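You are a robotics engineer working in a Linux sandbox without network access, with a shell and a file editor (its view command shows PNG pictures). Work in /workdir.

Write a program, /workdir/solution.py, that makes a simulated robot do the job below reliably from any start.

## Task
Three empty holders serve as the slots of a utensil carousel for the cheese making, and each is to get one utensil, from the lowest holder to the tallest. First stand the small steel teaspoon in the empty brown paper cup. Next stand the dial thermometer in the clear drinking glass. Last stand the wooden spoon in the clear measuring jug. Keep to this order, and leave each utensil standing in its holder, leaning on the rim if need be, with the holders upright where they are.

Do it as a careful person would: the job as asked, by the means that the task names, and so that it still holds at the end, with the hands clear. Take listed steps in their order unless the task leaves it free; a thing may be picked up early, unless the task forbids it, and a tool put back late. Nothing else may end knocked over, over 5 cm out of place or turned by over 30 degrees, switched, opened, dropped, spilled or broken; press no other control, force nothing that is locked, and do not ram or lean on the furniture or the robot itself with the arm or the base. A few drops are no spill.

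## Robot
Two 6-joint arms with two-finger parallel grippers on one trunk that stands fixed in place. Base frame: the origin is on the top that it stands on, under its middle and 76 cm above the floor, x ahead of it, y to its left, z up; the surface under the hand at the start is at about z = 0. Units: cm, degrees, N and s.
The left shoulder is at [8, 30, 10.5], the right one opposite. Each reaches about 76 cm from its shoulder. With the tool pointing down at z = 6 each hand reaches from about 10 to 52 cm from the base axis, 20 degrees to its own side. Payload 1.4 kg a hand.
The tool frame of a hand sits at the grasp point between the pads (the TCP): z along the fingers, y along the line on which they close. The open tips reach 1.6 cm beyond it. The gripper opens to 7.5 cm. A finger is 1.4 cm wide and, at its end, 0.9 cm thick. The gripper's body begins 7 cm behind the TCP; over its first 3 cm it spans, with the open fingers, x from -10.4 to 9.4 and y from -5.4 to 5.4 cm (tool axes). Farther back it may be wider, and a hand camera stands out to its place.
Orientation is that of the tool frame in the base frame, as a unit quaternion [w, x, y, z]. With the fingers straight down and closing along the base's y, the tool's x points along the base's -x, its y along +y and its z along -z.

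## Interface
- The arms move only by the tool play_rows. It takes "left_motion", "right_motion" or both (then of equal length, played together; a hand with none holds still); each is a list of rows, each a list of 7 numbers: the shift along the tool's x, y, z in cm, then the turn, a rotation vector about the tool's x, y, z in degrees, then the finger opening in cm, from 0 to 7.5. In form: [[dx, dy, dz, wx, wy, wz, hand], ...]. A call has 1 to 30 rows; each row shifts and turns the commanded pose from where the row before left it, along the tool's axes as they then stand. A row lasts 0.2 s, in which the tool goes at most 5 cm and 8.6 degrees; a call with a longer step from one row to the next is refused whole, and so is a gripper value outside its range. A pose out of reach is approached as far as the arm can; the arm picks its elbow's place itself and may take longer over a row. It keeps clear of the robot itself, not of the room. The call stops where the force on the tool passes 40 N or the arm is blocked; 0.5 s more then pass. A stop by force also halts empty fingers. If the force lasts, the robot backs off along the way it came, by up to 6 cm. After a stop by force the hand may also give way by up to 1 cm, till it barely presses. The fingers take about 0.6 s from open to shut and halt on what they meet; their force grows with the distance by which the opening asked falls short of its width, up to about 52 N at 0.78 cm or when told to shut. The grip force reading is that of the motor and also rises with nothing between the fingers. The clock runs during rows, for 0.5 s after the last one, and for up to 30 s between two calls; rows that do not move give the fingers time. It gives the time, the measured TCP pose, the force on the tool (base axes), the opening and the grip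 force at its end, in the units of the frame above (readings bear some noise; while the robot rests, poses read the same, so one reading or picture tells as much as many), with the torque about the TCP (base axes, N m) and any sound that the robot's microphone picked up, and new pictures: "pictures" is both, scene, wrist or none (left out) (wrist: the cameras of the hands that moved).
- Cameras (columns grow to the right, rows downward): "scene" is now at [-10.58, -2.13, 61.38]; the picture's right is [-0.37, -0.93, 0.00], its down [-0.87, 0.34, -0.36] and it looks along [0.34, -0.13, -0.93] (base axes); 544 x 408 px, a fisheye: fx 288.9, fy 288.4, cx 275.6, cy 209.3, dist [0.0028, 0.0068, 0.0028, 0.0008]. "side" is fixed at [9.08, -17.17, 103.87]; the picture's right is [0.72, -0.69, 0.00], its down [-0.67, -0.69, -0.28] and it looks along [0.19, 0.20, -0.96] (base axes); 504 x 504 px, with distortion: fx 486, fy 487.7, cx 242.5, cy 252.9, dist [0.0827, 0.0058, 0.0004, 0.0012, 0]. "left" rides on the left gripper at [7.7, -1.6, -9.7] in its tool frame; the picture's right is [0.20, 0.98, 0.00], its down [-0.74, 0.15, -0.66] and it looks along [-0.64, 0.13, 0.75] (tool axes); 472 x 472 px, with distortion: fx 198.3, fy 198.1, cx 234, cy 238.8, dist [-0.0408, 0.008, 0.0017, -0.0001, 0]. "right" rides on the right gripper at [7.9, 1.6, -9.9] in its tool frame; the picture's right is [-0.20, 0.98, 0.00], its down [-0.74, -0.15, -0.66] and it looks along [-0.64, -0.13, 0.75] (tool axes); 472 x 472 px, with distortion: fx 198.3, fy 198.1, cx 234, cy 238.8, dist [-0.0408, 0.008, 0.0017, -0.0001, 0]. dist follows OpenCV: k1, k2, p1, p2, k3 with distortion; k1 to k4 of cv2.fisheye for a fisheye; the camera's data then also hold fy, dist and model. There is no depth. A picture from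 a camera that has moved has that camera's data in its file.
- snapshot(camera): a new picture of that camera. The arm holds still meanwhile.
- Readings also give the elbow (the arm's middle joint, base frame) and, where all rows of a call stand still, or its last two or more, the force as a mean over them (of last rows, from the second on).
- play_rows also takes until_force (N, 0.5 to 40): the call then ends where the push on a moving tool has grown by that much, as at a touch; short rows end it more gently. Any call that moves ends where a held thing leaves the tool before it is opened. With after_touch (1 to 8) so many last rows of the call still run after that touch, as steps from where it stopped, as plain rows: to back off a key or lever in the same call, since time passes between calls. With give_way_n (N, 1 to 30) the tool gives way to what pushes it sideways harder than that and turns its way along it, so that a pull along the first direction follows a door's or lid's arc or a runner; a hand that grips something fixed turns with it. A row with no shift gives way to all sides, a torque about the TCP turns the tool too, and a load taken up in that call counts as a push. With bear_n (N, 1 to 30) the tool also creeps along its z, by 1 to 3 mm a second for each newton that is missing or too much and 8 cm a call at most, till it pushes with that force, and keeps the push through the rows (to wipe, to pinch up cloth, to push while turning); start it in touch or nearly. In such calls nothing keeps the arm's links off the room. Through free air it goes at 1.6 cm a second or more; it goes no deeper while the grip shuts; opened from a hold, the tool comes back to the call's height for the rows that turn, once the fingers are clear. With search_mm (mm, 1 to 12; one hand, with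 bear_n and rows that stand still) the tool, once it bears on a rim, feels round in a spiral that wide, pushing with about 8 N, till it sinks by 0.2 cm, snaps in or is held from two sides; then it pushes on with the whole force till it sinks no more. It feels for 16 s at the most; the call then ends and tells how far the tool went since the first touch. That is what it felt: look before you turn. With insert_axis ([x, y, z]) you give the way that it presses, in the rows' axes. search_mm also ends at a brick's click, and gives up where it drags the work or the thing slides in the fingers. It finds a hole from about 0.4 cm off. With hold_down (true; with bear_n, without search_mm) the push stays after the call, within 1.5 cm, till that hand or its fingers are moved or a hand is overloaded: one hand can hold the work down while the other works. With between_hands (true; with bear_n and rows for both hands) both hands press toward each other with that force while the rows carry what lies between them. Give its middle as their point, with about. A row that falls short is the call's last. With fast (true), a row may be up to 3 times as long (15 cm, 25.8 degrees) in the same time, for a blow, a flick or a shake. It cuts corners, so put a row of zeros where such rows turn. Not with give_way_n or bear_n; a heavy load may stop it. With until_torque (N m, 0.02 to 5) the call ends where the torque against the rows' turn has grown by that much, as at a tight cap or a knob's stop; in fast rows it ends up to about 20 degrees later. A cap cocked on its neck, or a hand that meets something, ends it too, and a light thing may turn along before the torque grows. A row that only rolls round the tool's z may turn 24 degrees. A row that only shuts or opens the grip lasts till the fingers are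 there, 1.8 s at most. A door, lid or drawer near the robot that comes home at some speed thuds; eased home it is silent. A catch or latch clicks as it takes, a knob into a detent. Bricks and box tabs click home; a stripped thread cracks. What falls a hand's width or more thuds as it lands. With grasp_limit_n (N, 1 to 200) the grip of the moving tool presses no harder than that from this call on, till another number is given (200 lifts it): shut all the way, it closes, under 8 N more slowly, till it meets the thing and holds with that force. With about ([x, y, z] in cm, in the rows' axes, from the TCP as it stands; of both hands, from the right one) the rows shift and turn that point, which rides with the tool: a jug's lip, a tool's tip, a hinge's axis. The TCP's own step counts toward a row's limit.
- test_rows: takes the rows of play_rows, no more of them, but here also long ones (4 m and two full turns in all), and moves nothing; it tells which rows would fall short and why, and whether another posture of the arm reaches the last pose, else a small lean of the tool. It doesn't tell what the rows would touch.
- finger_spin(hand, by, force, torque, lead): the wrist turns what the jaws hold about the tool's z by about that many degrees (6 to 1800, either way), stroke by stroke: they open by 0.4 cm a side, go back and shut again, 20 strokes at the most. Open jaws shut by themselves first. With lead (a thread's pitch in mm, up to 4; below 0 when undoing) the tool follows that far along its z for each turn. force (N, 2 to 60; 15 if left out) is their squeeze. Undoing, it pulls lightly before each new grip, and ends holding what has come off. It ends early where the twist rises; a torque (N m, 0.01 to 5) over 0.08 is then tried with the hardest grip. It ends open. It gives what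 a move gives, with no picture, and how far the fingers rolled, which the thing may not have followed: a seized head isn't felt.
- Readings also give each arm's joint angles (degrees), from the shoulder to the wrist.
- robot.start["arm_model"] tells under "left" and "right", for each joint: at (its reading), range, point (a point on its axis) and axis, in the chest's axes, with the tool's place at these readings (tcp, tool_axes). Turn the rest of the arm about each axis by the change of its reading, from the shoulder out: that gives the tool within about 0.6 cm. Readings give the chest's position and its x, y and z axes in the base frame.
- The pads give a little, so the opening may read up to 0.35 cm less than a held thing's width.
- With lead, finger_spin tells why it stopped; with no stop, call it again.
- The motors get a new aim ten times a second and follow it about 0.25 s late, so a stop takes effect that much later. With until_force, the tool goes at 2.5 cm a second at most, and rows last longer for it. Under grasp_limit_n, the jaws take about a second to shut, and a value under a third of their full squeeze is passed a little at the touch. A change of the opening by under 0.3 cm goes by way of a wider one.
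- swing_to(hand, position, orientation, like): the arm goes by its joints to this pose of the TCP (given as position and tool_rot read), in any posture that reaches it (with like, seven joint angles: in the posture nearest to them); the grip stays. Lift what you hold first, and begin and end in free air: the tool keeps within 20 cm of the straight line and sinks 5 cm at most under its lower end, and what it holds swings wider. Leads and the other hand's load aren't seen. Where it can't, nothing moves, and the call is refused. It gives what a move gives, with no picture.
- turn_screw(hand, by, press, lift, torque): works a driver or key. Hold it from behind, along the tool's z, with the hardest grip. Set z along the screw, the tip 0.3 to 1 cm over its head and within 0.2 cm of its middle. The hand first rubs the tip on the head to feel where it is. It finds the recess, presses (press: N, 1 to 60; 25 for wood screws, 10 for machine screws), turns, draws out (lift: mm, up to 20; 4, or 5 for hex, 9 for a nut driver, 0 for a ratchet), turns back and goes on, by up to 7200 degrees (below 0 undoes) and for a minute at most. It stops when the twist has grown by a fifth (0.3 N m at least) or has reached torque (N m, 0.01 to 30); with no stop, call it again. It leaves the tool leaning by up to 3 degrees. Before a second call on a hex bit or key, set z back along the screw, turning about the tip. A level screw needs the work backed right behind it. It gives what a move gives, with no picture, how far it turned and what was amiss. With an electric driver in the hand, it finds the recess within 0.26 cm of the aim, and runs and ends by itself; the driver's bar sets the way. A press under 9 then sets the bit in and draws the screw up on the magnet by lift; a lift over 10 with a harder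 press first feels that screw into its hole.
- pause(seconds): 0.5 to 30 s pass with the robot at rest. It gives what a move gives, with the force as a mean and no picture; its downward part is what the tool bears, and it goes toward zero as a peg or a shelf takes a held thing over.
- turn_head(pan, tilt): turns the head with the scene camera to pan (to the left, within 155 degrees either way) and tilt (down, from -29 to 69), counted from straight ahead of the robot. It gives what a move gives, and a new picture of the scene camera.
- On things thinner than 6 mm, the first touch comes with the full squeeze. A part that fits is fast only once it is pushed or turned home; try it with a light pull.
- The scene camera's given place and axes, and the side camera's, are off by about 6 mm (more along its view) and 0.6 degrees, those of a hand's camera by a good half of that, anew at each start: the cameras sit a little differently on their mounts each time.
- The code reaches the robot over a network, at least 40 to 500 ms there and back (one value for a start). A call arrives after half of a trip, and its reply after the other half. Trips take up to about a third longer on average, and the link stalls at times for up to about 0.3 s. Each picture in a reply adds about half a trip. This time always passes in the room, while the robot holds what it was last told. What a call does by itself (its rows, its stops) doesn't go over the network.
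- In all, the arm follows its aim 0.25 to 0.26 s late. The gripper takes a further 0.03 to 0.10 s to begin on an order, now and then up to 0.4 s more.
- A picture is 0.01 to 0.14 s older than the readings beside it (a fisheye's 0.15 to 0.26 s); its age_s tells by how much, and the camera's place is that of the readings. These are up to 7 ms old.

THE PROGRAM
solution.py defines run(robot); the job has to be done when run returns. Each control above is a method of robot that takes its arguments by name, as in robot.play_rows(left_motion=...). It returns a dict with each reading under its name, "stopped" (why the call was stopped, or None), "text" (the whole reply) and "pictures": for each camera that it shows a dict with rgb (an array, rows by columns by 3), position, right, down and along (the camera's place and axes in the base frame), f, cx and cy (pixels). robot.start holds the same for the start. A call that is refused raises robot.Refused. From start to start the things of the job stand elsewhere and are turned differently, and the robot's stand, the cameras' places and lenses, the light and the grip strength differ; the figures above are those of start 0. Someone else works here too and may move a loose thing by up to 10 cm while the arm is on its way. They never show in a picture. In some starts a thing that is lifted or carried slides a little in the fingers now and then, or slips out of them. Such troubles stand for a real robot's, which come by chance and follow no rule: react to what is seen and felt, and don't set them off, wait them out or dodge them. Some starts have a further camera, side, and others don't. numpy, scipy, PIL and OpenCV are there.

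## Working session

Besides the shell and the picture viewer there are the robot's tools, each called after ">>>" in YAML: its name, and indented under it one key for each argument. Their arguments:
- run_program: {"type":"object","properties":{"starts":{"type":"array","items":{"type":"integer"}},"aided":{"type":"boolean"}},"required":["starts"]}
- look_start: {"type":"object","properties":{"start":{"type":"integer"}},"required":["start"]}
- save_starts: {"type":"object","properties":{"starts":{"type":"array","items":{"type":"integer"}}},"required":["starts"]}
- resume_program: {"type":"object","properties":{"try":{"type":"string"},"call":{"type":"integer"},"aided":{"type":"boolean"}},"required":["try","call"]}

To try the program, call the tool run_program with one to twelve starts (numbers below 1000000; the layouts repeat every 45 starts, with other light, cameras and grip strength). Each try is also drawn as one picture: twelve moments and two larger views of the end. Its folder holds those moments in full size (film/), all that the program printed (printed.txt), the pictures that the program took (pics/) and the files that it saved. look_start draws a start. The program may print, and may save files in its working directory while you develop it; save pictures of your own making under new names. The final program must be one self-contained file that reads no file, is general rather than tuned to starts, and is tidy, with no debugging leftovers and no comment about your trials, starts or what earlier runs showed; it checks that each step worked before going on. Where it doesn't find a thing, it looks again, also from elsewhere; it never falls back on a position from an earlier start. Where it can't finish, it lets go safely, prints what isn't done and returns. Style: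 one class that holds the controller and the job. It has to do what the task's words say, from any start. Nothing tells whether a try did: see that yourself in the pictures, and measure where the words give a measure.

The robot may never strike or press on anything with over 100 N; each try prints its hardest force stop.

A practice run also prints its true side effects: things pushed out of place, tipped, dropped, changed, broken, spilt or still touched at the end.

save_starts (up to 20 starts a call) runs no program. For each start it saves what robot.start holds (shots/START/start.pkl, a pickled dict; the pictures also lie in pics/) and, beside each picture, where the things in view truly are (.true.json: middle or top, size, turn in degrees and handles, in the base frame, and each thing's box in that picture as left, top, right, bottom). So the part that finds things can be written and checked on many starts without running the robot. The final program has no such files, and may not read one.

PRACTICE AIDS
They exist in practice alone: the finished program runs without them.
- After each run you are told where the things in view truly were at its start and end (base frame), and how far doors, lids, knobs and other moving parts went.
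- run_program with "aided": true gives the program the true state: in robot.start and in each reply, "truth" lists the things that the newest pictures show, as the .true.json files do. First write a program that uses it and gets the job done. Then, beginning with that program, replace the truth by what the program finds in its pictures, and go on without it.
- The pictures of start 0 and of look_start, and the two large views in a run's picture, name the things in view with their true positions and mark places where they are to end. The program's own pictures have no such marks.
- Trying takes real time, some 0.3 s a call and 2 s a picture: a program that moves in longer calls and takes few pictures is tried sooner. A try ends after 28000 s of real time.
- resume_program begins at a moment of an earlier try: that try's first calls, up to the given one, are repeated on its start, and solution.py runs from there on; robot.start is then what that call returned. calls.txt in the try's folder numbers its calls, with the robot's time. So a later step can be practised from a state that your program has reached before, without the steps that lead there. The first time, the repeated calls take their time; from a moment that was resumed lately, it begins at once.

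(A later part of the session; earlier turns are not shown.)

```bash
cd /workdir/dev; cat p_job*
```

```text
PARK = np.array([4.0, -42, 100, 18, 0, 0])
HEAD_TILT = 55
LIFTS = (17.0, 9.5, 4.0)
CRUISE_FLOOR = 13.0
RIM_CLEARANCE = 7.0
SLIDE = 3.5
ROLLS = (0, -20, 20, -45, 45, -70, 70, -100, 100)
REGRIP_COST = 3.0
SURE, LIKELY = 0.72, 0.58
STANDING = 1.0
ALARM = 0.45
ATTEMPTS = 30


class UtensilJob:
    """Finds the things, plans and moves both arms, and checks each step."""

    def __init__(self, robot):
        self.robot = robot
        self.now = robot.start
        self.random = np.random.default_rng(0)
        self.opening = {hand: 7.5 for hand in HANDS}
        self.stand = ball_points(*stand_balls())
        self.mount = np.zeros(6)
        self.pan = 0.0
        self.view = self.backdrop = None
        self.where = {}
        self.standing = {}
        self.clutter = np.full((1, 1, 1), 20.0)
        self.held = None
        self.misses, self.blocked, self.regrips = [], [], 0
        self.alarm, self.calm = 0.0, ALARM

    # Readings

    def joints(self, hand):
        reading = np.array(self.now[hand + "_joint angles"])[[0, 1, 3, 4, 5, 6]]
        return (reading - [0, 0, 0, 0, 90, 0]) * SENSE[hand]

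    def pose(self, hand):
        w, x, y, z = self.now[hand + "_tool_rot"]
        return np.array(self.now[hand + "_position"], float), Rotation.from_quat([x, y, z, w]).as_matrix()

    def carried(self, hand):
        """The balls of a hand, and of what it holds, in the tool's frame; the utensil may slide out a little."""
        balls = hand_balls(hand, self.now[hand + "_grip_width"])
        if self.held is None or self.held[0] != hand:
            return balls
        _, name, grip = self.held
        slid = held_balls(name, slipped(grip, np.array([-SLIDE, 0, 0, 0, 0])))
        return np.vstack([balls, held_balls(name, grip), slid[:6]])

    def holds(self, hand, name):
        thinnest, thickest = UTENSILS[name]["held"]
        return thinnest < self.now[hand + "_grip_width"] < thickest

    # The room

    def surface(self, name):
        """Points on a thing where it was last seen."""
        if name in HOLDERS:
            return cone_points(self.where[name], HOLDERS[name])
        if name not in self.standing:
            return utensil_points(name, *lying(name, self.where[name]))
        end, axes = self.standing[name]
        return utensil_points(name, self.where[STEPS[name]] + end, axes)

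    def things(self, without=None):
        """Points on the robot's stand and on the things of the job."""
        return np.vstack([self.stand] + [self.surface(name) for name in [*self.where, *self.standing] if name != without])

    def obstacles(self, hand, without=None):
        """A search tree over points on everything known that this hand has to keep clear of."""
        other = HANDS[1 - HANDS.index(hand)]
        arm = ball_points(*arm_balls(other, self.joints(other), self.carried(other)))
        return cKDTree(np.vstack([self.things(without), arm]))

    def clutter_gaps(self, centres, radii):
        return map_coordinates(self.clutter, np.moveaxis(centres - CLUTTER_CORNER, -1, 0), order=1, mode="nearest") - radii

    # Choice of grips and poses

    def rate(self, hand, poses, carried, tree, wanted, grounded=0):
        """The cost of each candidate, given as a list of (positions, axes) that it has to pass."""
        solved = [inverse(hand, *pose) for pose in poses]
        spare = np.min([margin for _, margin in solved], 0)
        cost = np.where(spare > 2, (np.maximum(11 - spare, 0) / 5) ** 2, np.inf)
        crowding = np.zeros((2, len(cost)))
        wanted = np.r_[wanted, np.full(LINK_BALLS, 3.0)]
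        for q, _ in solved:
            live = np.isfinite(cost)
            centres, radii = arm_balls(hand, q[live], carried)
            gaps = free_space(centres, radii, tree, grounded)
            cost[live] += np.where(gaps.min(-1) > 0.2, 0, np.inf)
            lacks = [(wanted - gaps).max(-1), (wanted - self.clutter_gaps(centres, radii))[:, :-SELF_LINKS].max(-1)]
            crowding[:, live] = np.maximum(crowding[:, live], lacks)
        return cost + crowding[0] ** 2 + 0.4 * crowding[1] ** 2

    def rate_picks(self, hand, name, grip, places, tree, opening=None):
        position, tool = tool_pose(*lying(name, places), grip)
        carried = hand_balls(hand, opening or UTENSILS[name]["opening"])
        wanted = np.where(np.arange(len(carried)) < TIP_BALLS, 1.8, 3.0)
        poses = [(position, tool)] + [raised(hand, position, tool, lift) for lift in LIFTS[::-1]]
        return self.rate(hand, poses, carried, tree, wanted, TIP_BALLS + 6)

    def rate_leanings(self, name, azimuth):
        """The cost of a utensil coming to rest in the way of the others and of their holders."""
        end, axes = leaning(STEPS[name], azimuth)
        tops = self.where[STEPS[name]] + end - UTENSILS[name]["length"] * axes[..., 0]

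        def crowding(points, wanted, dimensions):
            return np.maximum(wanted - cKDTree(points[:, :dimensions]).query(tops[:, :dimensions])[0], 0) ** 2

        cost = np.zeros(len(tops))
        for other in set(STEPS) - {name}:
            if other in self.standing:
                cost += crowding(self.surface(other), 7, 3) / 4
            elif tops[0, 2] > CRUISE_FLOOR:
                cost += crowding(self.where[STEPS[other]][None], 16, 2) / 10
                cost += crowding(self.surface(other), 12, 2) / 25 if other in self.where else 0
        return cost

    def rate_sight(self, hand, name, end, axes, grip):
        """The cost of the head seeing a held utensil, the plane in which it pivots, or its holder badly."""
        eye, (position, tool) = self.view["position"], tool_pose(end, axes, grip)
        arm = arm_balls(hand, inverse(hand, position, tool)[0], hand_balls(hand, 1.5))
        shaft = end[:, None] - np.array([-1.5, 0, 1.5, 3, 5])[:, None] * axes[:, None, :, 0]
        wall = cone_points(self.where[STEPS[name]], HOLDERS[STEPS[name]], 6.0)
        edge_on = np.maximum(1 - np.abs((tool[..., 1] * unit(end - eye)).sum(-1)) / 0.6, 0)
        overhang = min(abs(grip[0][0] + UTENSILS[name]["balance"]) / 3, 1)
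        return 6 * hidden_share(eye, shaft, *arm) + 2.5 * hidden_share(eye, wall, *arm) + (1 + 2 * overhang) * edge_on

    def best_insertion(self, hand, name, grip, tree):
        """The cost of the best way into a utensil's holder, the axes of the utensil, and its working end above and inside."""
        utensil, holder, centre = UTENSILS[name], HOLDERS[STEPS[name]], self.where[STEPS[name]]
        azimuths = np.arange(0, 360, 12.0)
        azimuth, lean, roll = np.reshape(np.meshgrid(azimuths, utensil["leans"], ROLLS, indexing="ij"), (3, -1))
        run = np.tan(np.radians(lean))[:, None]
        axes = utensil_frame(unit(run * heading(azimuth) - UP), roll)
        depth = holder["height"] - holder["floor"] - utensil["drop"]
        foothold = (depth * run - holder["rim"] + utensil["slack"]) * heading(azimuth)
        inside = centre + foothold + (holder["height"] - depth) * UP
        above = centre + foothold / 2 + (holder["height"] + RIM_CLEARANCE) * UP
        poses = [tool_pose(end, axes, grip) for end in (inside, (inside + above) / 2, above)]
        carried = np.vstack([hand_balls(hand, 1.5), held_balls(name, grip)])
        wanted = np.where(np.arange(len(carried)) < len(hand_balls(hand, 0)), 3.0, 0.8)
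        cost = self.rate(hand, poses, carried, tree, wanted) + (roll / 70) ** 2
        cost += np.repeat(self.rate_leanings(name, azimuths), len(cost) // len(azimuths))
        for tool in self.blocked:
            cost += 2.0 * ((poses[0][1] * tool).sum((1, 2)) > 2.8)
        live = np.isfinite(cost)
        cost[live] += self.rate_sight(hand, name, above[live], axes[live], grip)
        best = np.argmin(cost)
        return cost[best], axes[best], above[best], inside[best]

    def room(self, name, end, axes):
        """The gap from a utensil, lying in each of these poses, to anything beside or over it."""
        balls = utensil_balls(name, 2.0)
        centres = end[:, None] + balls[:, :3] @ np.swapaxes(axes, 1, 2)
        gaps = [cKDTree(self.things(name)[:, :2]).query(centres[..., :2])[0]]
        gaps += [np.linalg.norm((centres - self.where[holder])[..., :2], axis=-1) - spec["rim"] for holder, spec in HOLDERS.items()]
        gaps += [self.clutter_gaps(centres + height * UP, 0) for height in (0, 5)]
        return (np.array(gaps) - balls[:, 3]).min((0, 2))

    def free_places(self, name):
        """Places on the table with room for a utensil, and the cost of having little of it."""
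        places = np.mgrid[12:45:4, -60:61:5, 0:360:30].reshape(3, -1).T.astype(float)
        room = self.room(name, *lying(name, places))
        return places[room > 1.5], 0.2 * np.maximum(5.5 - room[room > 1.5], 0)

    def permitted(self, hand, position, tool):
        """Whether the robot's own rule for keeping clear of itself lets a hand take a pose."""
        here, axes = self.pose(hand)
        row = [*(position - here) @ axes, *Rotation.from_matrix(axes.T @ tool).as_rotvec(degrees=True), 4.0]
        return "no clear posture" not in self.robot.test_rows(**{hand + "_motion": [row]})["text"]

    def rate_option(self, name, option, tree):
        """The cost of taking a utensil from where it lies, with regard to the ways that have missed it before."""
        hand, opening, approach, grip, _ = option
        here = self.where[name][None]
        cost = self.rate_picks(hand, name, approach, here, tree, opening)[0]
        if np.isfinite(cost):
            room = self.room(name, *held_pose(*tool_pose(*lying(name, here), approach), grip))[0]
            cost += (4 * min(room + 0.3, 0)) ** 2 if room > 0 or np.allclose(approach[1], grip[1]) else np.inf
        for missed in self.misses:
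            alike = np.trace(approach[1].T @ missed.approach[1]) > 2.9
            cost += (hand == missed.hand) * (1 + 2 * alike) + 1.5 * (abs(grip[0][0] - missed.grip[0][0]) < 1.2)
        return cost

    def choose(self, name):
        """The way to take a utensil, and a place to lay it down first where none leads well into the holder."""
        trees = {hand: self.obstacles(hand, name) for hand in HANDS}
        options = grip_options(name)
        pick = np.array([self.rate_option(name, option, trees[option.hand]) for option in options])
        setting = np.array([cost + self.best_insertion(hand, name, grip, trees[hand])[0] for hand, *_, grip, cost in options])
        cost, choice = (pick + setting).min(), (options[np.argmin(pick + setting)], None)
        if pick.min() > 2 * REGRIP_COST:
            further = grip_options(name, tight=True)
            options += further
            pick = np.r_[pick, [self.rate_option(name, option, trees[option.hand]) for option in further]]
            setting = np.r_[setting, np.full(len(further), np.inf)]
        detour = REGRIP_COST * (1 + self.regrips)
        if cost > setting.min() + pick.min() + detour:
            places, tightness = self.free_places(name)
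            pick += [0.4 * option.cost for option in options]
            useful = np.flatnonzero((setting < setting.min() + 1.5) | (pick < pick.min() + 1.5))
            there = np.array([self.rate_picks(options[k].hand, name, options[k].grip, places, trees[options[k].hand]) for k in useful])
            first, second = pick[useful, None] + there, there + setting[useful, None]
            total = first.min(0) + second.min(0) + tightness + detour
            total += 0.01 * np.linalg.norm((places - self.where[name])[:, :2], axis=1)
            best = np.argmin(total)
            if total[best] < cost:
                cost, choice = total[best], (options[useful[np.argmin(first[:, best])]], places[best])
        self.note("choose", cost=cost, pick=pick.min(), setting=setting.min(), direct=(pick + setting).min())
        if not np.isfinite(cost):
            raise RuntimeError(f"no hand can bring the {name} into the {STEPS[name]}")
        return choice

    # Paths

    def route(self, hand, goal, climb):
        """A joint path to a goal whose free space grows by climb for each cm from either end; None if there is none."""
        carried, tree = self.carried(hand), self.obstacles(hand)
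        ends = np.array([self.joints(hand), goal])

        def room(q):
            centres, radii = arm_balls(hand, q, carried)
            outer = np.arange(len(radii)) < len(radii) - SELF_LINKS
            loose = np.where(outer, [self.clutter_gaps(centres, radii), centres[..., 2] - radii - CRUISE_FLOOR], 9)
            return centres, np.concatenate([[free_space(centres, radii, tree)], loose if climb > 0 else loose[:0]])

        def line(a, b):
            return np.linspace(a, b, int(np.abs(b - a).max() / 2) + 2)

        def clear(a, b):
            q = line(a, b)
            centres, gaps = room(q)
            gone = np.linalg.norm(centres[:, None] - end_centres, axis=-1)
            needed = np.minimum((np.minimum(end_gaps, 3)[:, None] - 0.3 + climb * gone).min(2), 4.0)
            wrist = forward(hand, q)[0][3] - FOOT[hand]
            return (gaps >= needed).all() and ((wrist * heading(q[:, 0])).sum(1) > NEAREST_WRIST).all()

        end_centres, end_gaps = room(ends)
        if clear(*ends):
            return line(*ends)
        low = np.maximum(ends.min(0) - [25, 45, 35, 45, 35, 45], LIMITS[:, 0] + 3)
        high = np.minimum(ends.max(0) + [25, 25, 35, 35, 35, 45], LIMITS[:, 1] - 3)
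        branches = [[[ends[0]]], [[ends[1]]]]
        for attempt in range(1500):
            mine, theirs = branches[attempt % 2], branches[1 - attempt % 2]
            aim = self.random.uniform(low, high)
            near = min(mine, key=lambda path: np.linalg.norm(path[-1] - aim))
            step = near[-1] + (aim - near[-1]) * min(1, self.random.uniform(8, 50) / np.linalg.norm(aim - near[-1]))
            if clear(near[-1], step):
                mine.append(near + [step])
                meet = min(theirs, key=lambda path: np.linalg.norm(path[-1] - step))
                if clear(step, meet[-1]):
                    path = (mine[-1] + meet[::-1])[::-1 if attempt % 2 else 1]
                    break
        else:
            return None
        path = np.vstack([line(a, b)[:-1] for a, b in zip(path, path[1:])] + [ends[1:]])
        for _ in range(60):
            i, j = np.sort(self.random.integers(len(path), size=2))
            if j - i > 3 and clear(path[i], path[j]):
                path = np.vstack([path[:i], line(path[i], path[j]), path[j + 1:]])
        return path

    # Motion

    def rows_along(self, hand, positions, tools, stride):
        """Rows that lead from the present pose through closely spaced poses, easing in and out."""
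        here, axes = self.pose(hand)
        positions, tools = np.vstack([here, positions]), Rotation.from_matrix(np.vstack([axes[None], tools]))
        steps = np.maximum(np.linalg.norm(np.diff(positions, axis=0), axis=1),
                           np.degrees((tools[:-1].inv() * tools[1:]).magnitude()) / 1.72)
        along = np.r_[0, np.cumsum(steps + 1e-6)]
< truncated lines 280-346 >
...and, self.joints(hand), hand_balls(hand, self.now[hand + "_grip_width"])) for hand in HANDS]
        return study(picture, *(np.concatenate(part) for part in zip(*balls)))

    def look(self, hand="left", pictures="scene"):
        """Take new pictures with the robot at rest; gives the head's view."""
        self.set_fingers(hand, self.opening[hand], pictures=pictures)
        return self.view_of(remounted(self.now["pictures"]["scene"], self.mount))

    def past_load(self, view, slips=((0, 0, 0, 0, 0),)):
        """A view without the utensil that is being held, whichever of these slips it has made."""
        if self.held is None:
            return view
        hand, name, grip = self.held
        poses = [held_pose(*self.pose(hand), slipped(grip, slip)) for slip in np.array(slips, float)]
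        return without(view, [np.vstack([utensil_points(name, *pose) for pose in poses])])

    def wrist_view(self, hand):
        """The hand's last picture, at about the scale at which the head sees the table."""
        picture = self.now["pictures"][hand]
        position, tool = self.pose(hand)
        balls = hand_balls(hand, self.now[hand + "_grip_width"])[:-len(CAMERA)]
        picture = shrunk(picture, min(1.0, 5.5 * picture["position"][2] / picture["f"]))
        return study(picture, position + balls[:, :3] @ tool.T, balls[:, 3])

    def turn_head(self, pan):
        self.now = self.robot.turn_head(pan=float(pan), tilt=HEAD_TILT)

    def other_views(self):
        """Views from elsewhere, for things that the head's usual view doesn't show."""
        for pan in (30, -20):
            self.turn_head(self.pan + pan)
            yield self.look()
        self.turn_head(self.pan)
        for swing in (30, -25):
            for hand in HANDS:
                self.park(hand, swing)
            yield self.look()
        if "side" in self.robot.start["pictures"]:
            yield self.view_of(self.robot.snapshot(camera="side")["pictures"]["side"])

    def find(self, view, name):
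        """The score and the place of the best match for a holder, or for a utensil lying on the table."""
        view = self.past_load(view)
        score, place = refine(view, name, self.where[name]) if name in self.where else (0, None)
        if score < SURE + 0.1:
            if name in HOLDERS:
                score, place = locate_holder(view, name)
            else:
                others = [other for other in self.where if other != name] + list(self.standing)
                score, place = locate_utensil(without(view, map(self.surface, others)), name, self.where["drinking glass"])
        self.note("find", name=name, score=score, place=place)
        confirmed = name in self.where and np.linalg.norm((place - self.where[name])[:2]) < 1.5
        return score + 0.15 * confirmed, place

    def seek(self, name):
        """Note where a thing is, looking from elsewhere if it neither shows clearly nor stands in a holder."""
        matches = [self.find(self.view, name)]
        if matches[0][0] < SURE and name not in self.standing:
            for view in self.other_views():
                matches.append(self.find(view, name))
                if matches[-1][0] > SURE:
                    break
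            self.turn_head(self.pan)
            self.view = self.clear_view()
        score, best = max(matches, key=lambda match: match[0])
        if score > (SURE if name in self.standing else LIKELY):
            self.where[name] = next(place for _, place in matches if np.abs(place - best).max() < 3)
            self.standing.pop(name, None)
        elif name in HOLDERS:
            raise RuntimeError(f"the {name} is nowhere to be seen")
        else:
            self.where.pop(name, None)

    def clear_view(self):
        for hand in HANDS:
            self.park(hand)
        return self.look()

    def check_standing(self, name, old_centre):
        """Note whether, and how, a utensil that has left the hand shows in its holder, which was empty before."""
        centre, rim = self.where[STEPS[name]], HOLDERS[STEPS[name]]["height"] * UP
        shift = project(self.view, centre + rim) - project(self.view, old_centre + rim)
        pose, evidence = seen_leaning(changes(self.backdrop, self.view, shift), name, centre, self.random)
        self.note("standing", name=name, evidence=evidence, end=centre + pose[0], axis=pose[1][:, 0])
        self.standing.pop(name, None)
        if evidence > STANDING:
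            self.standing[name] = pose

    def survey(self, taken=None):
        """Park the arms and find the holders, the utensils, and what else is in the way; taken has left the table."""
        old = dict(self.where)
        self.view = self.clear_view()
        for name in HOLDERS:
            self.seek(name)
        if taken and not self.held:
            self.check_standing(taken, old[STEPS[taken]])
        for name in reversed(UTENSILS):
            if not (self.held and name == taken):
                self.seek(name)
        if all(np.linalg.norm((self.where.get(name, np.inf) - place)[:2]) < 1.5 for name, place in old.items()):
            self.calm = self.alarm + 0.1 if self.alarm > self.calm else self.calm
        self.alarm = 0.0
        known = [self.surface(name) for name in [*self.where, *self.standing]]
        handles = possible_handles(self.view, self.where["measuring jug"])
        self.clutter = clutter_distances(self.past_load(self.view), known, handles)
        unloaded = self.past_load(self.view, list(product((-5, 2), [0], [0], (-40, 0, 40), [0])))
        self.backdrop = filled(unloaded, self.backdrop) if self.held else self.view

    def disturbed(self, view, names):
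        """Whether one of these things seems to have been moved since the last survey."""
        view = self.past_load(view)
        for hand in HANDS:
            centres, radii = arm_balls(hand, self.joints(hand), np.zeros((0, 4)))
            view = cut_down(view, clear_of(view, centres, radii + 1.4))
        views = cut_down(self.view, view["shown"]), cut_down(view, self.view["shown"])
        shifts = [shift_of(*views, name, self.where[name]) for name in names]
        self.note("shifts", names=names, shifts=shifts)
        self.alarm = max(shifts)
        return self.alarm > self.calm

    def line_up(self, hand, name, place, grip):
        """A lying utensil's place as the hand's camera has it, shifted only across its length; None if it is gone."""
        score, seen = match_utensil(self.wrist_view(hand), name, around(place, 3.0), place[2] + np.arange(-10, 10.1), 0.15, 0.0)
        reach = UTENSILS[name]["length"] / 2 + grip[0][0]
        spot, across = place + reach * heading(place[2]), heading(seen[2] + 90)
        spot += across * ((seen - spot) @ across)
        self.note("line_up", score=score, seen=seen, place=place)
        return np.r_[(spot - reach * heading(seen[2]))[:2], seen[2]] if score > 0.3 else None

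    # Steps

    def come_down(self, hand, name, place, grip):
        """Approach a place on the table in legs, looking before each; gives the place to touch down at, or None."""
        empty = self.held is None
        for lift in LIFTS:
            pose = raised(hand, *tool_pose(*lying(name, place), grip), lift)
            if not (self.travel(hand, inverse(hand, *pose)[0]) if lift == LIFTS[0] else self.slide(hand, *pose)):
                return None
            view = self.look(hand, "both")
            if self.disturbed(view, [*HOLDERS, name] if empty else [*HOLDERS]):
                return None
            if empty:
                self.backdrop = filled(self.backdrop, view)
            if empty and lift != LIFTS[0]:
                place = self.line_up(hand, name, place, grip)
                if place is None:
                    return None
        return place

    def pick_up(self, name, option):
        """Take a lying utensil and lift it; tells whether the fingers got hold of it."""
        hand, opening, approach, grip, _ = option
        self.opening[hand] = opening
        place, taken = self.come_down(hand, name, self.where[name], approach), False
        if place is not None:
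            position, tool = tool_pose(*lying(name, place), approach)
            self.slide(hand, *raised(hand, position, tool, LIFTS[-1]))
            if self.touch_down(hand, position, tool) and not self.disturbed(self.look(hand), [name]):
                self.play(hand, [[*(-0.4 * UP @ tool), 0, 0, 0, self.opening[hand]]])
                shut = any(self.set_fingers(hand, 0.0, grasp_limit_n=UTENSILS[name]["squeeze"]) for _ in range(3))
                taken = shut and self.holds(hand, name)
                self.note("gripped", name=name, hand=hand, target=position)
                if taken:
                    self.backdrop = without(self.backdrop, [self.surface(name)])
                    del self.where[name]
                    self.held, self.misses = (hand, name, grip), []
                    self.slide(hand, *raised(hand, position, tool, LIFTS[-1]), 1.5)
                else:
                    self.set_fingers(hand, opening)
        if not taken and self.alarm <= self.calm:
            self.misses.append(option)
        self.rise(hand)
        return taken

    def lay_down(self, place=None):
        """Lay the held utensil at a place on the table, or else at one of the easiest."""
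        hand, name, grip = self.held
        if place is None:
            places, tightness = self.free_places(name)
            cost = tightness + self.rate_picks(hand, name, grip, places, self.obstacles(hand)) + self.random.random(len(places))
            if not np.isfinite(cost).any():
                raise RuntimeError(f"there is no place to lay the {name} down")
            place = places[np.argmin(cost)]
        if self.come_down(hand, name, place, grip) is not None:
            self.touch_down(hand, *tool_pose(*lying(name, place), grip))
            if self.held:
                self.release()
        self.rise(hand)

    def aim(self):
        """Bring the held utensil over its holder, allowing for how the head sees it hang.

        Gives its axes and its working end above and inside the holder, or None if that has to be begun anew.
        """
        hand, name, grip = self.held
        way = None
        for _ in range(6):
            if way is None:
                cost, *way = self.best_insertion(hand, name, grip, self.obstacles(hand))
                self.note("insertion", cost=cost, way=way)
                if not np.isfinite(cost):
                    break
                if not self.travel(hand, inverse(hand, *tool_pose(way[1], way[0], grip))[0]):
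                    return None
            view = self.look(hand)
            if not self.held:
                return None
            slip, evidence = seen_slip(changes(self.backdrop, view), name, *self.pose(hand), grip, self.random)
            self.note("slip", slip=slip, evidence=evidence)
            self.held = hand, name, slipped(grip, slip)
            if self.disturbed(view, [*HOLDERS]):
                self.held = hand, name, grip
                return None
            grip = self.held[2]
            position, tool = tool_pose(way[1], way[0], grip)
            miss = np.linalg.norm(held_pose(*self.pose(hand), grip)[0] - way[1])
            if abs(slip[3]) > 8 or miss > 3.5 or inverse(hand, *tool_pose(way[2], way[0], grip))[1] < 1:
                way = None
            elif not self.slide(hand, position, tool, 1.0):
                self.blocked.append(tool)
                return None
            elif miss < 1.3:
                return way
        self.lay_down()

    def set_in(self):
        """Stand the held utensil in its holder, unless something turns out to be amiss."""
        way = self.aim()
        if way is None:
            return
        (hand, name, grip), (axes, above, inside) = self.held, way
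        position, tool = tool_pose(inside, axes, grip)
        if self.slide(hand, position - 2.5 * axes[:, 0], tool, 1.2):
            self.slide(hand, position + UTENSILS[name]["seat"] * axes[:, 0], tool, 0.5, until_force=7)
            self.note("inside", name=name, hand=hand, target=position, end=inside, axes=axes)
            if not self.disturbed(self.look(hand), [STEPS[name]]):
                self.held = None
        if self.held:
            self.blocked.append(tool)
            self.slide(hand, *tool_pose(above, axes, grip))
            return
        self.set_fingers(hand, 1.8)
        self.set_fingers(hand, 4.5)
        position, tool = self.pose(hand)
        self.slide(hand, position - 4 * tool[:, 2] + 1.0 * UP, tool)
        self.standing[name] = leaning(STEPS[name], np.degrees(np.arctan2(axes[1, 0], axes[0, 0])))

    def begin(self):
        """Clear the view, learn how the head's camera sits, and turn it to the middle of the holders."""
        for hand in HANDS:
            self.rise(hand)
            self.park(hand)
        self.turn_head(0)
        self.look()
        self.mount = mount_error(self.now["pictures"]["scene"])
        self.survey()
        self.pan = 0.8 * np.degrees(np.arctan2(self.where["drinking glass"][1], 55))
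        self.turn_head(self.pan)

    def work(self):
        """Go through the steps in their order; each try at one ends with a survey that tells how things stand."""
        self.begin()
        self.survey()
        for _ in range(ATTEMPTS):
            name = next((name for name in STEPS if name not in self.standing), None)
            if name is None:
                return
            taken, place = self.held is not None, None
            if not taken:
                if name not in self.where:
                    raise RuntimeError(f"the {name} is nowhere to be seen")
                option, place = self.choose(name)
                taken = self.pick_up(name, option)
            if self.held and place is not None:
                self.regrips += 1
                self.lay_down(place)
            elif self.held:
                self.set_in()
            self.survey(name if taken else None)
            if name in self.standing:
                self.blocked, self.regrips, self.calm = [], 0, ALARM
        raise RuntimeError("too many attempts have failed")

    def let_go(self):
        """Lay down what is held, and take the hands away."""
        for _ in range(3):
            if self.held:
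                self.calm = np.inf
                self.lay_down()
        for hand in HANDS:
            self.rise(hand)
            self.park(hand)

    def note(self, tag, **values):
        pass

    def run(self):
        for stage in (self.work, self.let_go):
            try:
                stage()
            except (RuntimeError, self.robot.Refused) as reason:
                print(f"Stopped: {reason}.")
        for name, holder in STEPS.items():
            if name not in self.standing:
                print(f"Not done: the {name} does not stand in the {holder}.")


def run(robot):
    UtensilJob(robot).run()
```

```bash
cd /workdir/dev; sed -n 268,352p p_job.py; cat p_see.py p_find.py
```

```text
                path = np.vstack([path[:i], line(path[i], path[j]), path[j + 1:]])
        return path

    # Motion

    def rows_along(self, hand, positions, tools, stride):
        """Rows that lead from the present pose through closely spaced poses, easing in and out."""
        here, axes = self.pose(hand)
        positions, tools = np.vstack([here, positions]), Rotation.from_matrix(np.vstack([axes[None], tools]))
        steps = np.maximum(np.linalg.norm(np.diff(positions, axis=0), axis=1),
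                           np.degrees((tools[:-1].inv() * tools[1:]).magnitude()) / 1.72)
        along = np.r_[0, np.cumsum(steps + 1e-6)]
        count = int(np.ceil(along[-1] / stride)) + 1
        pace = np.minimum(np.minimum(np.arange(count), np.arange(count)[::-1]) + 1, 2)
        marks = np.minimum(np.r_[0, np.cumsum(pace)] / pace.sum() * along[-1], along[-1])
        positions = np.stack([np.interp(marks, along, column) for column in positions.T], 1)
        tools = Slerp(along, tools)(marks)
        shifts = tools[:-1].inv().apply(np.diff(positions, axis=0))
        turns = (tools[:-1].inv() * tools[1:]).as_rotvec(degrees=True)
        return np.c_[shifts, turns, np.full(count, self.opening[hand])]

    def play(self, hand, rows, **options):
        """Play rows; tells whether they ran to their end."""
        for first in range(0, len(rows), 30):
            self.now = self.robot.play_rows(**{hand + "_motion": np.asarray(rows[first:first + 30]).tolist()}, **options)
            if self.held and not self.holds(*self.held[:2]):
                self.release(**options)
                return False
            if self.now["stopped"]:
                return False
        return True

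    def slide(self, hand, position, tool, stride=2.0, **options):
        """Move the tool in a straight line; tells whether it got there."""
        ran = self.play(hand, self.rows_along(hand, position[None], tool[None], stride), **options)
        return ran and np.linalg.norm(self.pose(hand)[0] - position) < 1.5

    def travel(self, hand, goal):
        """Move the arm to a posture along a planned path."""
        for climb in (0.2, 0.05, 0.0):
            path = self.route(hand, goal, climb)
            if path is not None:
                centres, _, tools = forward(hand, path[1:])
                return self.play(hand, self.rows_along(hand, centres[-1], tools, 3.0 if self.held else 4.0))
        raise RuntimeError(f"the {hand} arm has no clear way")

    def set_fingers(self, hand, opening, **options):
        self.opening[hand] = opening
        return self.play(hand, [[0, 0, 0, 0, 0, 0, opening]], **options)

    def release(self, **options):
        (hand, name, _), self.held = self.held, None
        self.set_fingers(hand, UTENSILS[name]["opening"], **options)

    def rise(self, hand):
        """Lift a hand straight up, above the holders."""
        position, tool = self.pose(hand)
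        return position[2] > LIFTS[0] or self.slide(hand, *raised(hand, position, tool, LIFTS[0] + 1.5 - position[2]))

    def park(self, hand, swing=0):
        """Fold an arm up and out of the head's view."""
        goal = (PARK + [swing, 0, 0, 0, 0, 0]) * [-SENSE[hand][0], 1, 1, 1, 1, 1]
        for _ in range(3):
            if np.abs(self.joints(hand) - goal).max() < 8 or self.travel(hand, goal):
                return
        raise RuntimeError(f"the {hand} arm is held up")

    def touch_down(self, hand, position, tool):
        """Lower the fingertips until they meet the table; tells whether that happened at the expected height."""
        if not self.slide(hand, position + 1.0 * UP, tool, 1.5):
            return False
        self.slide(hand, position - 1.5 * UP, tool, 0.3, until_force=7)
        return self.pose(hand)[0][2] < position[2] + 1.2

    # Looking

    def view_of(self, picture):
        balls = [stand_balls()]
        balls += [arm_balls(hand, self.joints(hand), hand_balls(hand, self.now[hand + "_grip_width"])) for hand in HANDS]
        return study(picture, *(np.concatenate(part) for part in zip(*balls)))

    def look(self, hand="left", pictures="scene"):
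        """Take new pictures with the robot at rest; gives the head's view."""
        self.set_fingers(hand, self.opening[hand], pictures=pictures)
        return self.view_of(remounted(self.now["pictures"]["scene"], self.mount))

WORK_AREA = ((0, 64), (-62, 78))
CLUTTER_AREA, CLUTTER_HEIGHT = ((0, 80), (-80, 95)), 21
CLUTTER_CORNER = np.array([CLUTTER_AREA[0][0], CLUTTER_AREA[1][0], 0.5])
MOUNT_SPREAD = np.array([0.3, 0.3, 0.5, 0.35, 0.35, 0.35])
SOFTNESS = 0.7


def project(picture, points):
    """Pixel coordinates of points in the base frame."""
    axes = np.float32([picture["right"], picture["down"], picture["along"]])
    local = (np.float32(points) - np.float32(picture["position"])) @ axes.T
    off_axis = np.hypot(local[..., 0], local[..., 1]) + 1e-6
    angle = np.arctan2(off_axis, local[..., 2])
    k = [float(value) for value in picture.get("dist", [0] * 5)]
    if picture.get("model") != "fisheye":
        angle, k = np.tan(np.minimum(angle, 1.2)), [k[0], k[1], k[4], 0.0]
    square = angle * angle
    scale = angle * (1 + square * (k[0] + square * (k[1] + square * (k[2] + square * k[3])))) / off_axis
    focus = np.float32([picture["f"], picture.get("fy", picture["f"])])
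    return local[..., :2] * scale[..., None] * focus + np.float32([picture["cx"] - 0.5, picture["cy"] - 0.5])


def sample(image, pixels):
    """An image's values at rows of pixel coordinates; zero outside of it."""
    return cv2.remap(image, np.ascontiguousarray(pixels), None, cv2.INTER_LINEAR)


def table_grid(window, step, height):
    """Points at one height over a window ((x from, x to), (y from, y to)), as rows and columns."""
    xs, ys = (np.arange(low, high, step) for low, high in window)
    return np.stack(np.broadcast_arrays(xs[:, None], ys, height), -1)


def around(place, reach):
    return [(value - reach, value + reach) for value in place[:2]]


def shrunk(picture, factor):
    lens = {key: factor * picture.get(key, picture["f"]) for key in ("f", "fy", "cx", "cy")}
    return dict(picture, rgb=cv2.resize(picture["rgb"], None, fx=factor, fy=factor, interpolation=cv2.INTER_AREA), **lens)


def blur(image, sigma):
    return cv2.GaussianBlur(image, (0, 0), sigma)


def slope(image):
    """An image's gradient as complex numbers."""
    return (cv2.Sobel(image, -1, 1, 0) + 1j * cv2.Sobel(image, -1, 0, 1)) / 8


def clear_of(picture, centres, radii):
    """The pixels of a picture that these balls leave uncovered."""
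    shown = np.ones(picture["rgb"].shape[:2], np.uint8)
    ahead = (centres - picture["position"]) @ picture["along"] > radii
    for pixels in project(picture, ball_points(centres[ahead], 1.08 * radii[ahead])).reshape(-1, 26, 2):
        cv2.fillConvexPoly(shown, cv2.convexHull(np.int32(np.round(pixels))), 0)
    return shown


def study(picture, centres, radii):
    """A picture together with the cues for finding things; the balls of the robot hide parts of it."""
    shown = cv2.erode(np.uint8(blur(picture["rgb"], 2).max(2) > 5), np.ones((7, 7))) * clear_of(picture, centres, radii)
    logs = np.log(blur(np.float32(picture["rgb"]), SOFTNESS) + 8)
    warmth = logs[..., 0] - logs[..., 2]
    top = project(picture, table_grid(WORK_AREA, 1.0, 0.0))
    usual = np.percentile(sample(warmth, top)[sample(shown, top) > 0], 65)
    bare = np.float32(np.abs(warmth / usual - 1) < 0.3) * shown

    def over_table(image, reach):
        return image - (blur(image * bare, reach) + 1e-3 * np.median(image[bare > 0])) / (blur(bare, reach) + 1e-3)

    light, yellow = logs.mean(2), logs[..., 1] - (logs[..., 0] + logs[..., 2]) / 2
    tones = np.dstack([-over_table(warmth, 16) / usual, np.clip(10 * over_table(yellow, 10), -0.6, 0.6),
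                       np.clip(over_table(light, 6), -0.5, 0.5)])
    shade, tint = slope(light) * SOFTNESS / 0.02, slope(warmth) * SOFTNESS / 0.014
    edge = (shade ** 2 + tint ** 2) / (blur(np.abs(shade) ** 2 + np.abs(tint) ** 2, 2.5 * SOFTNESS) + 1)
    tint = tint / np.sqrt(blur(np.abs(tint) ** 2, 2.5 * SOFTNESS) + 1)
    lines = np.dstack([edge.real, edge.imag, tint.real, tint.imag])
    return dict(picture, shown=np.float32(shown), logs=logs,
                lines=np.float32(lines * shown[..., None]), tones=np.float32(tones * shown[..., None]))


def line_cues(view, starts, ends):
    """For short steps of an outline: how clearly an edge runs there, and how much cooler its left side is."""
    starts, ends = project(view, starts), project(view, ends)
    x, y = np.moveaxis(unit(ends - starts + 1e-6), -1, 0)
    cues = sample(view["lines"], (starts + ends) / 2)
    return (y * y - x * x) * cues[..., 0] - 2 * x * y * cues[..., 1], x * cues[..., 3] - y * cues[..., 2]


def cut_down(view, shown):
    """A view with only these pixels left in it."""
    return dict(view, shown=view["shown"] * shown, lines=view["lines"] * shown[..., None], tones=view["tones"] * shown[..., None])


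def without(view, surfaces):
    """A view with things cut out of it, each given by points on its surface."""
    covered = np.zeros(view["shown"].shape, np.uint8)
    for points in surfaces:
        cv2.fillConvexPoly(covered, cv2.convexHull(np.int32(project(view, points))), 1)
    return cut_down(view, 1 - cv2.dilate(covered, np.ones((7, 7))))


def filled(view, other):
    """A view whose hidden parts are taken from another one of the same camera."""
    layers = {key: np.where(view["shown"][..., None] > 0, view[key], other[key]) for key in ("logs", "lines", "tones")}
    return dict(view, shown=np.maximum(view["shown"], other["shown"]), **layers)


def changes(before, after, shift=(0.0, 0.0)):
    """A view of how much is new, apart from soft shadows and from things that moved by a shift in pixels."""
    shown = before["shown"] * after["shown"]
    moved = cv2.warpAffine(before["logs"], np.c_[np.eye(2), shift], shown.shape[::-1])
    amounts = []
    for change in (after["logs"] - before["logs"], after["logs"] - moved):
        shadows = cv2.medianBlur(np.uint8(np.clip(128.5 + 100 * change * shown[..., None], 0, 255)), 35) / np.float32(100) - 1.28
        amounts.append(np.sqrt(((change - shadows) ** 2).mean(2)))
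    return dict(after, shown=cv2.erode(shown, np.ones((3, 3))), new=np.min(amounts, 0))


def utensil_pattern(name):
    """Samples of a lying utensil as complex numbers round its middle, for each of its parts.

    A part has points on the outline, the outline's direction there, points inside and points around.
    """
    spec = UTENSILS[name]
    along, half = np.transpose(spec["outline"])
    side = spec["length"] / 2 - along + 1j * half
    corners = np.r_[side, side[::-1].conj(), side[0]]
    run = np.r_[0, np.cumsum(np.abs(np.diff(corners)))]
    loop = np.interp(np.linspace(0, run[-1], 81), run, corners)
    outline, steps = (loop[1:] + loop[:-1]) / 2, np.diff(loop)
    balls = utensil_balls(name, spec["length"] / 16)
    inside = spec["length"] / 2 + balls[:, 0] + 1j * balls[:, 1]
    ends = np.outer((-1, 1), spec["length"] / 2 + np.array([1.2, 1.6, 2.0])).ravel()
    beside = np.r_[(outline - 1.4j * steps / np.abs(steps))[::2], ends]
    borders = [look[0] for look in UTENSIL_LOOKS[name][1:]]
    edge, inner, outer = (np.digitize(spec["length"] / 2 - points.real, borders) for points in (outline, inside, beside))
    return [(outline[edge == part], np.degrees(np.angle(steps[edge == part])), inside[inner == part], beside[outer == part])
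            for part in range(len(borders) + 1)]


def remoteness(places, window):
    """What is taken off the score of a match for lying far from the middle of a window."""
    return 0.01 * np.maximum(np.linalg.norm(places[..., :2] - np.mean(window, 1), axis=-1) - 30, 0)


def match_utensil(view, name, window, yaws, step, surround=1.0):
    """The score and the place (x, y, yaw) of the best match for a lying utensil within a window."""
    rim = int((UTENSILS[name]["length"] / 2 + 2.5) / step) + 1
    parts = []
    for (_, height, *weights), pattern in zip(UTENSIL_LOOKS[name], utensil_pattern(name)):
        grid = table_grid(np.add(window, [-rim * step, rim * step]), step, height)
        edge, cooler = np.moveaxis([line_cues(view, grid - d, grid + d) for d in 0.1 * heading(np.arange(12) * 15)], 1, 0)
        cool, yellow, light = np.moveaxis(sample(view["tones"], project(view, grid)), -1, 0)
        parts.append((np.concatenate([weights[0] * edge + side * weights[1] * cooler for side in (1, -1)]),
                      weights[2] * yellow + weights[3] * light, weights[4] * np.clip(np.abs(cool) - 0.05, 0, 0.5), *pattern))
    grid = grid[rim:-rim, rim:-rim]
    remote = remoteness(grid, window)

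    def mean(points, layers):
        total = np.zeros(grid.shape[:2], np.float32)
        for cell, layer in zip(np.round(points / step) + rim * (1 + 1j), layers):
            total += layer[int(cell.real):, int(cell.imag):][:len(total), :total.shape[1]]
        return total / len(points)

    matches = []
    for yaw in yaws:
        spin = np.exp(1j * np.radians(yaw))
        total = sum(mean(outline * spin, (lines[k] for k in np.int32(np.round((angles + yaw) / 15)) % 24))
                    + mean(inside * spin, repeat(inner)) + surround * mean(beside * spin, repeat(outer))
                    for lines, inner, outer, outline, angles, inside, beside in parts) - remote
        matches.append((total.max(), *grid.reshape(-1, 3)[np.argmax(total), :2], yaw))
    score, *place = max(matches)
    return score, np.array(place)
```

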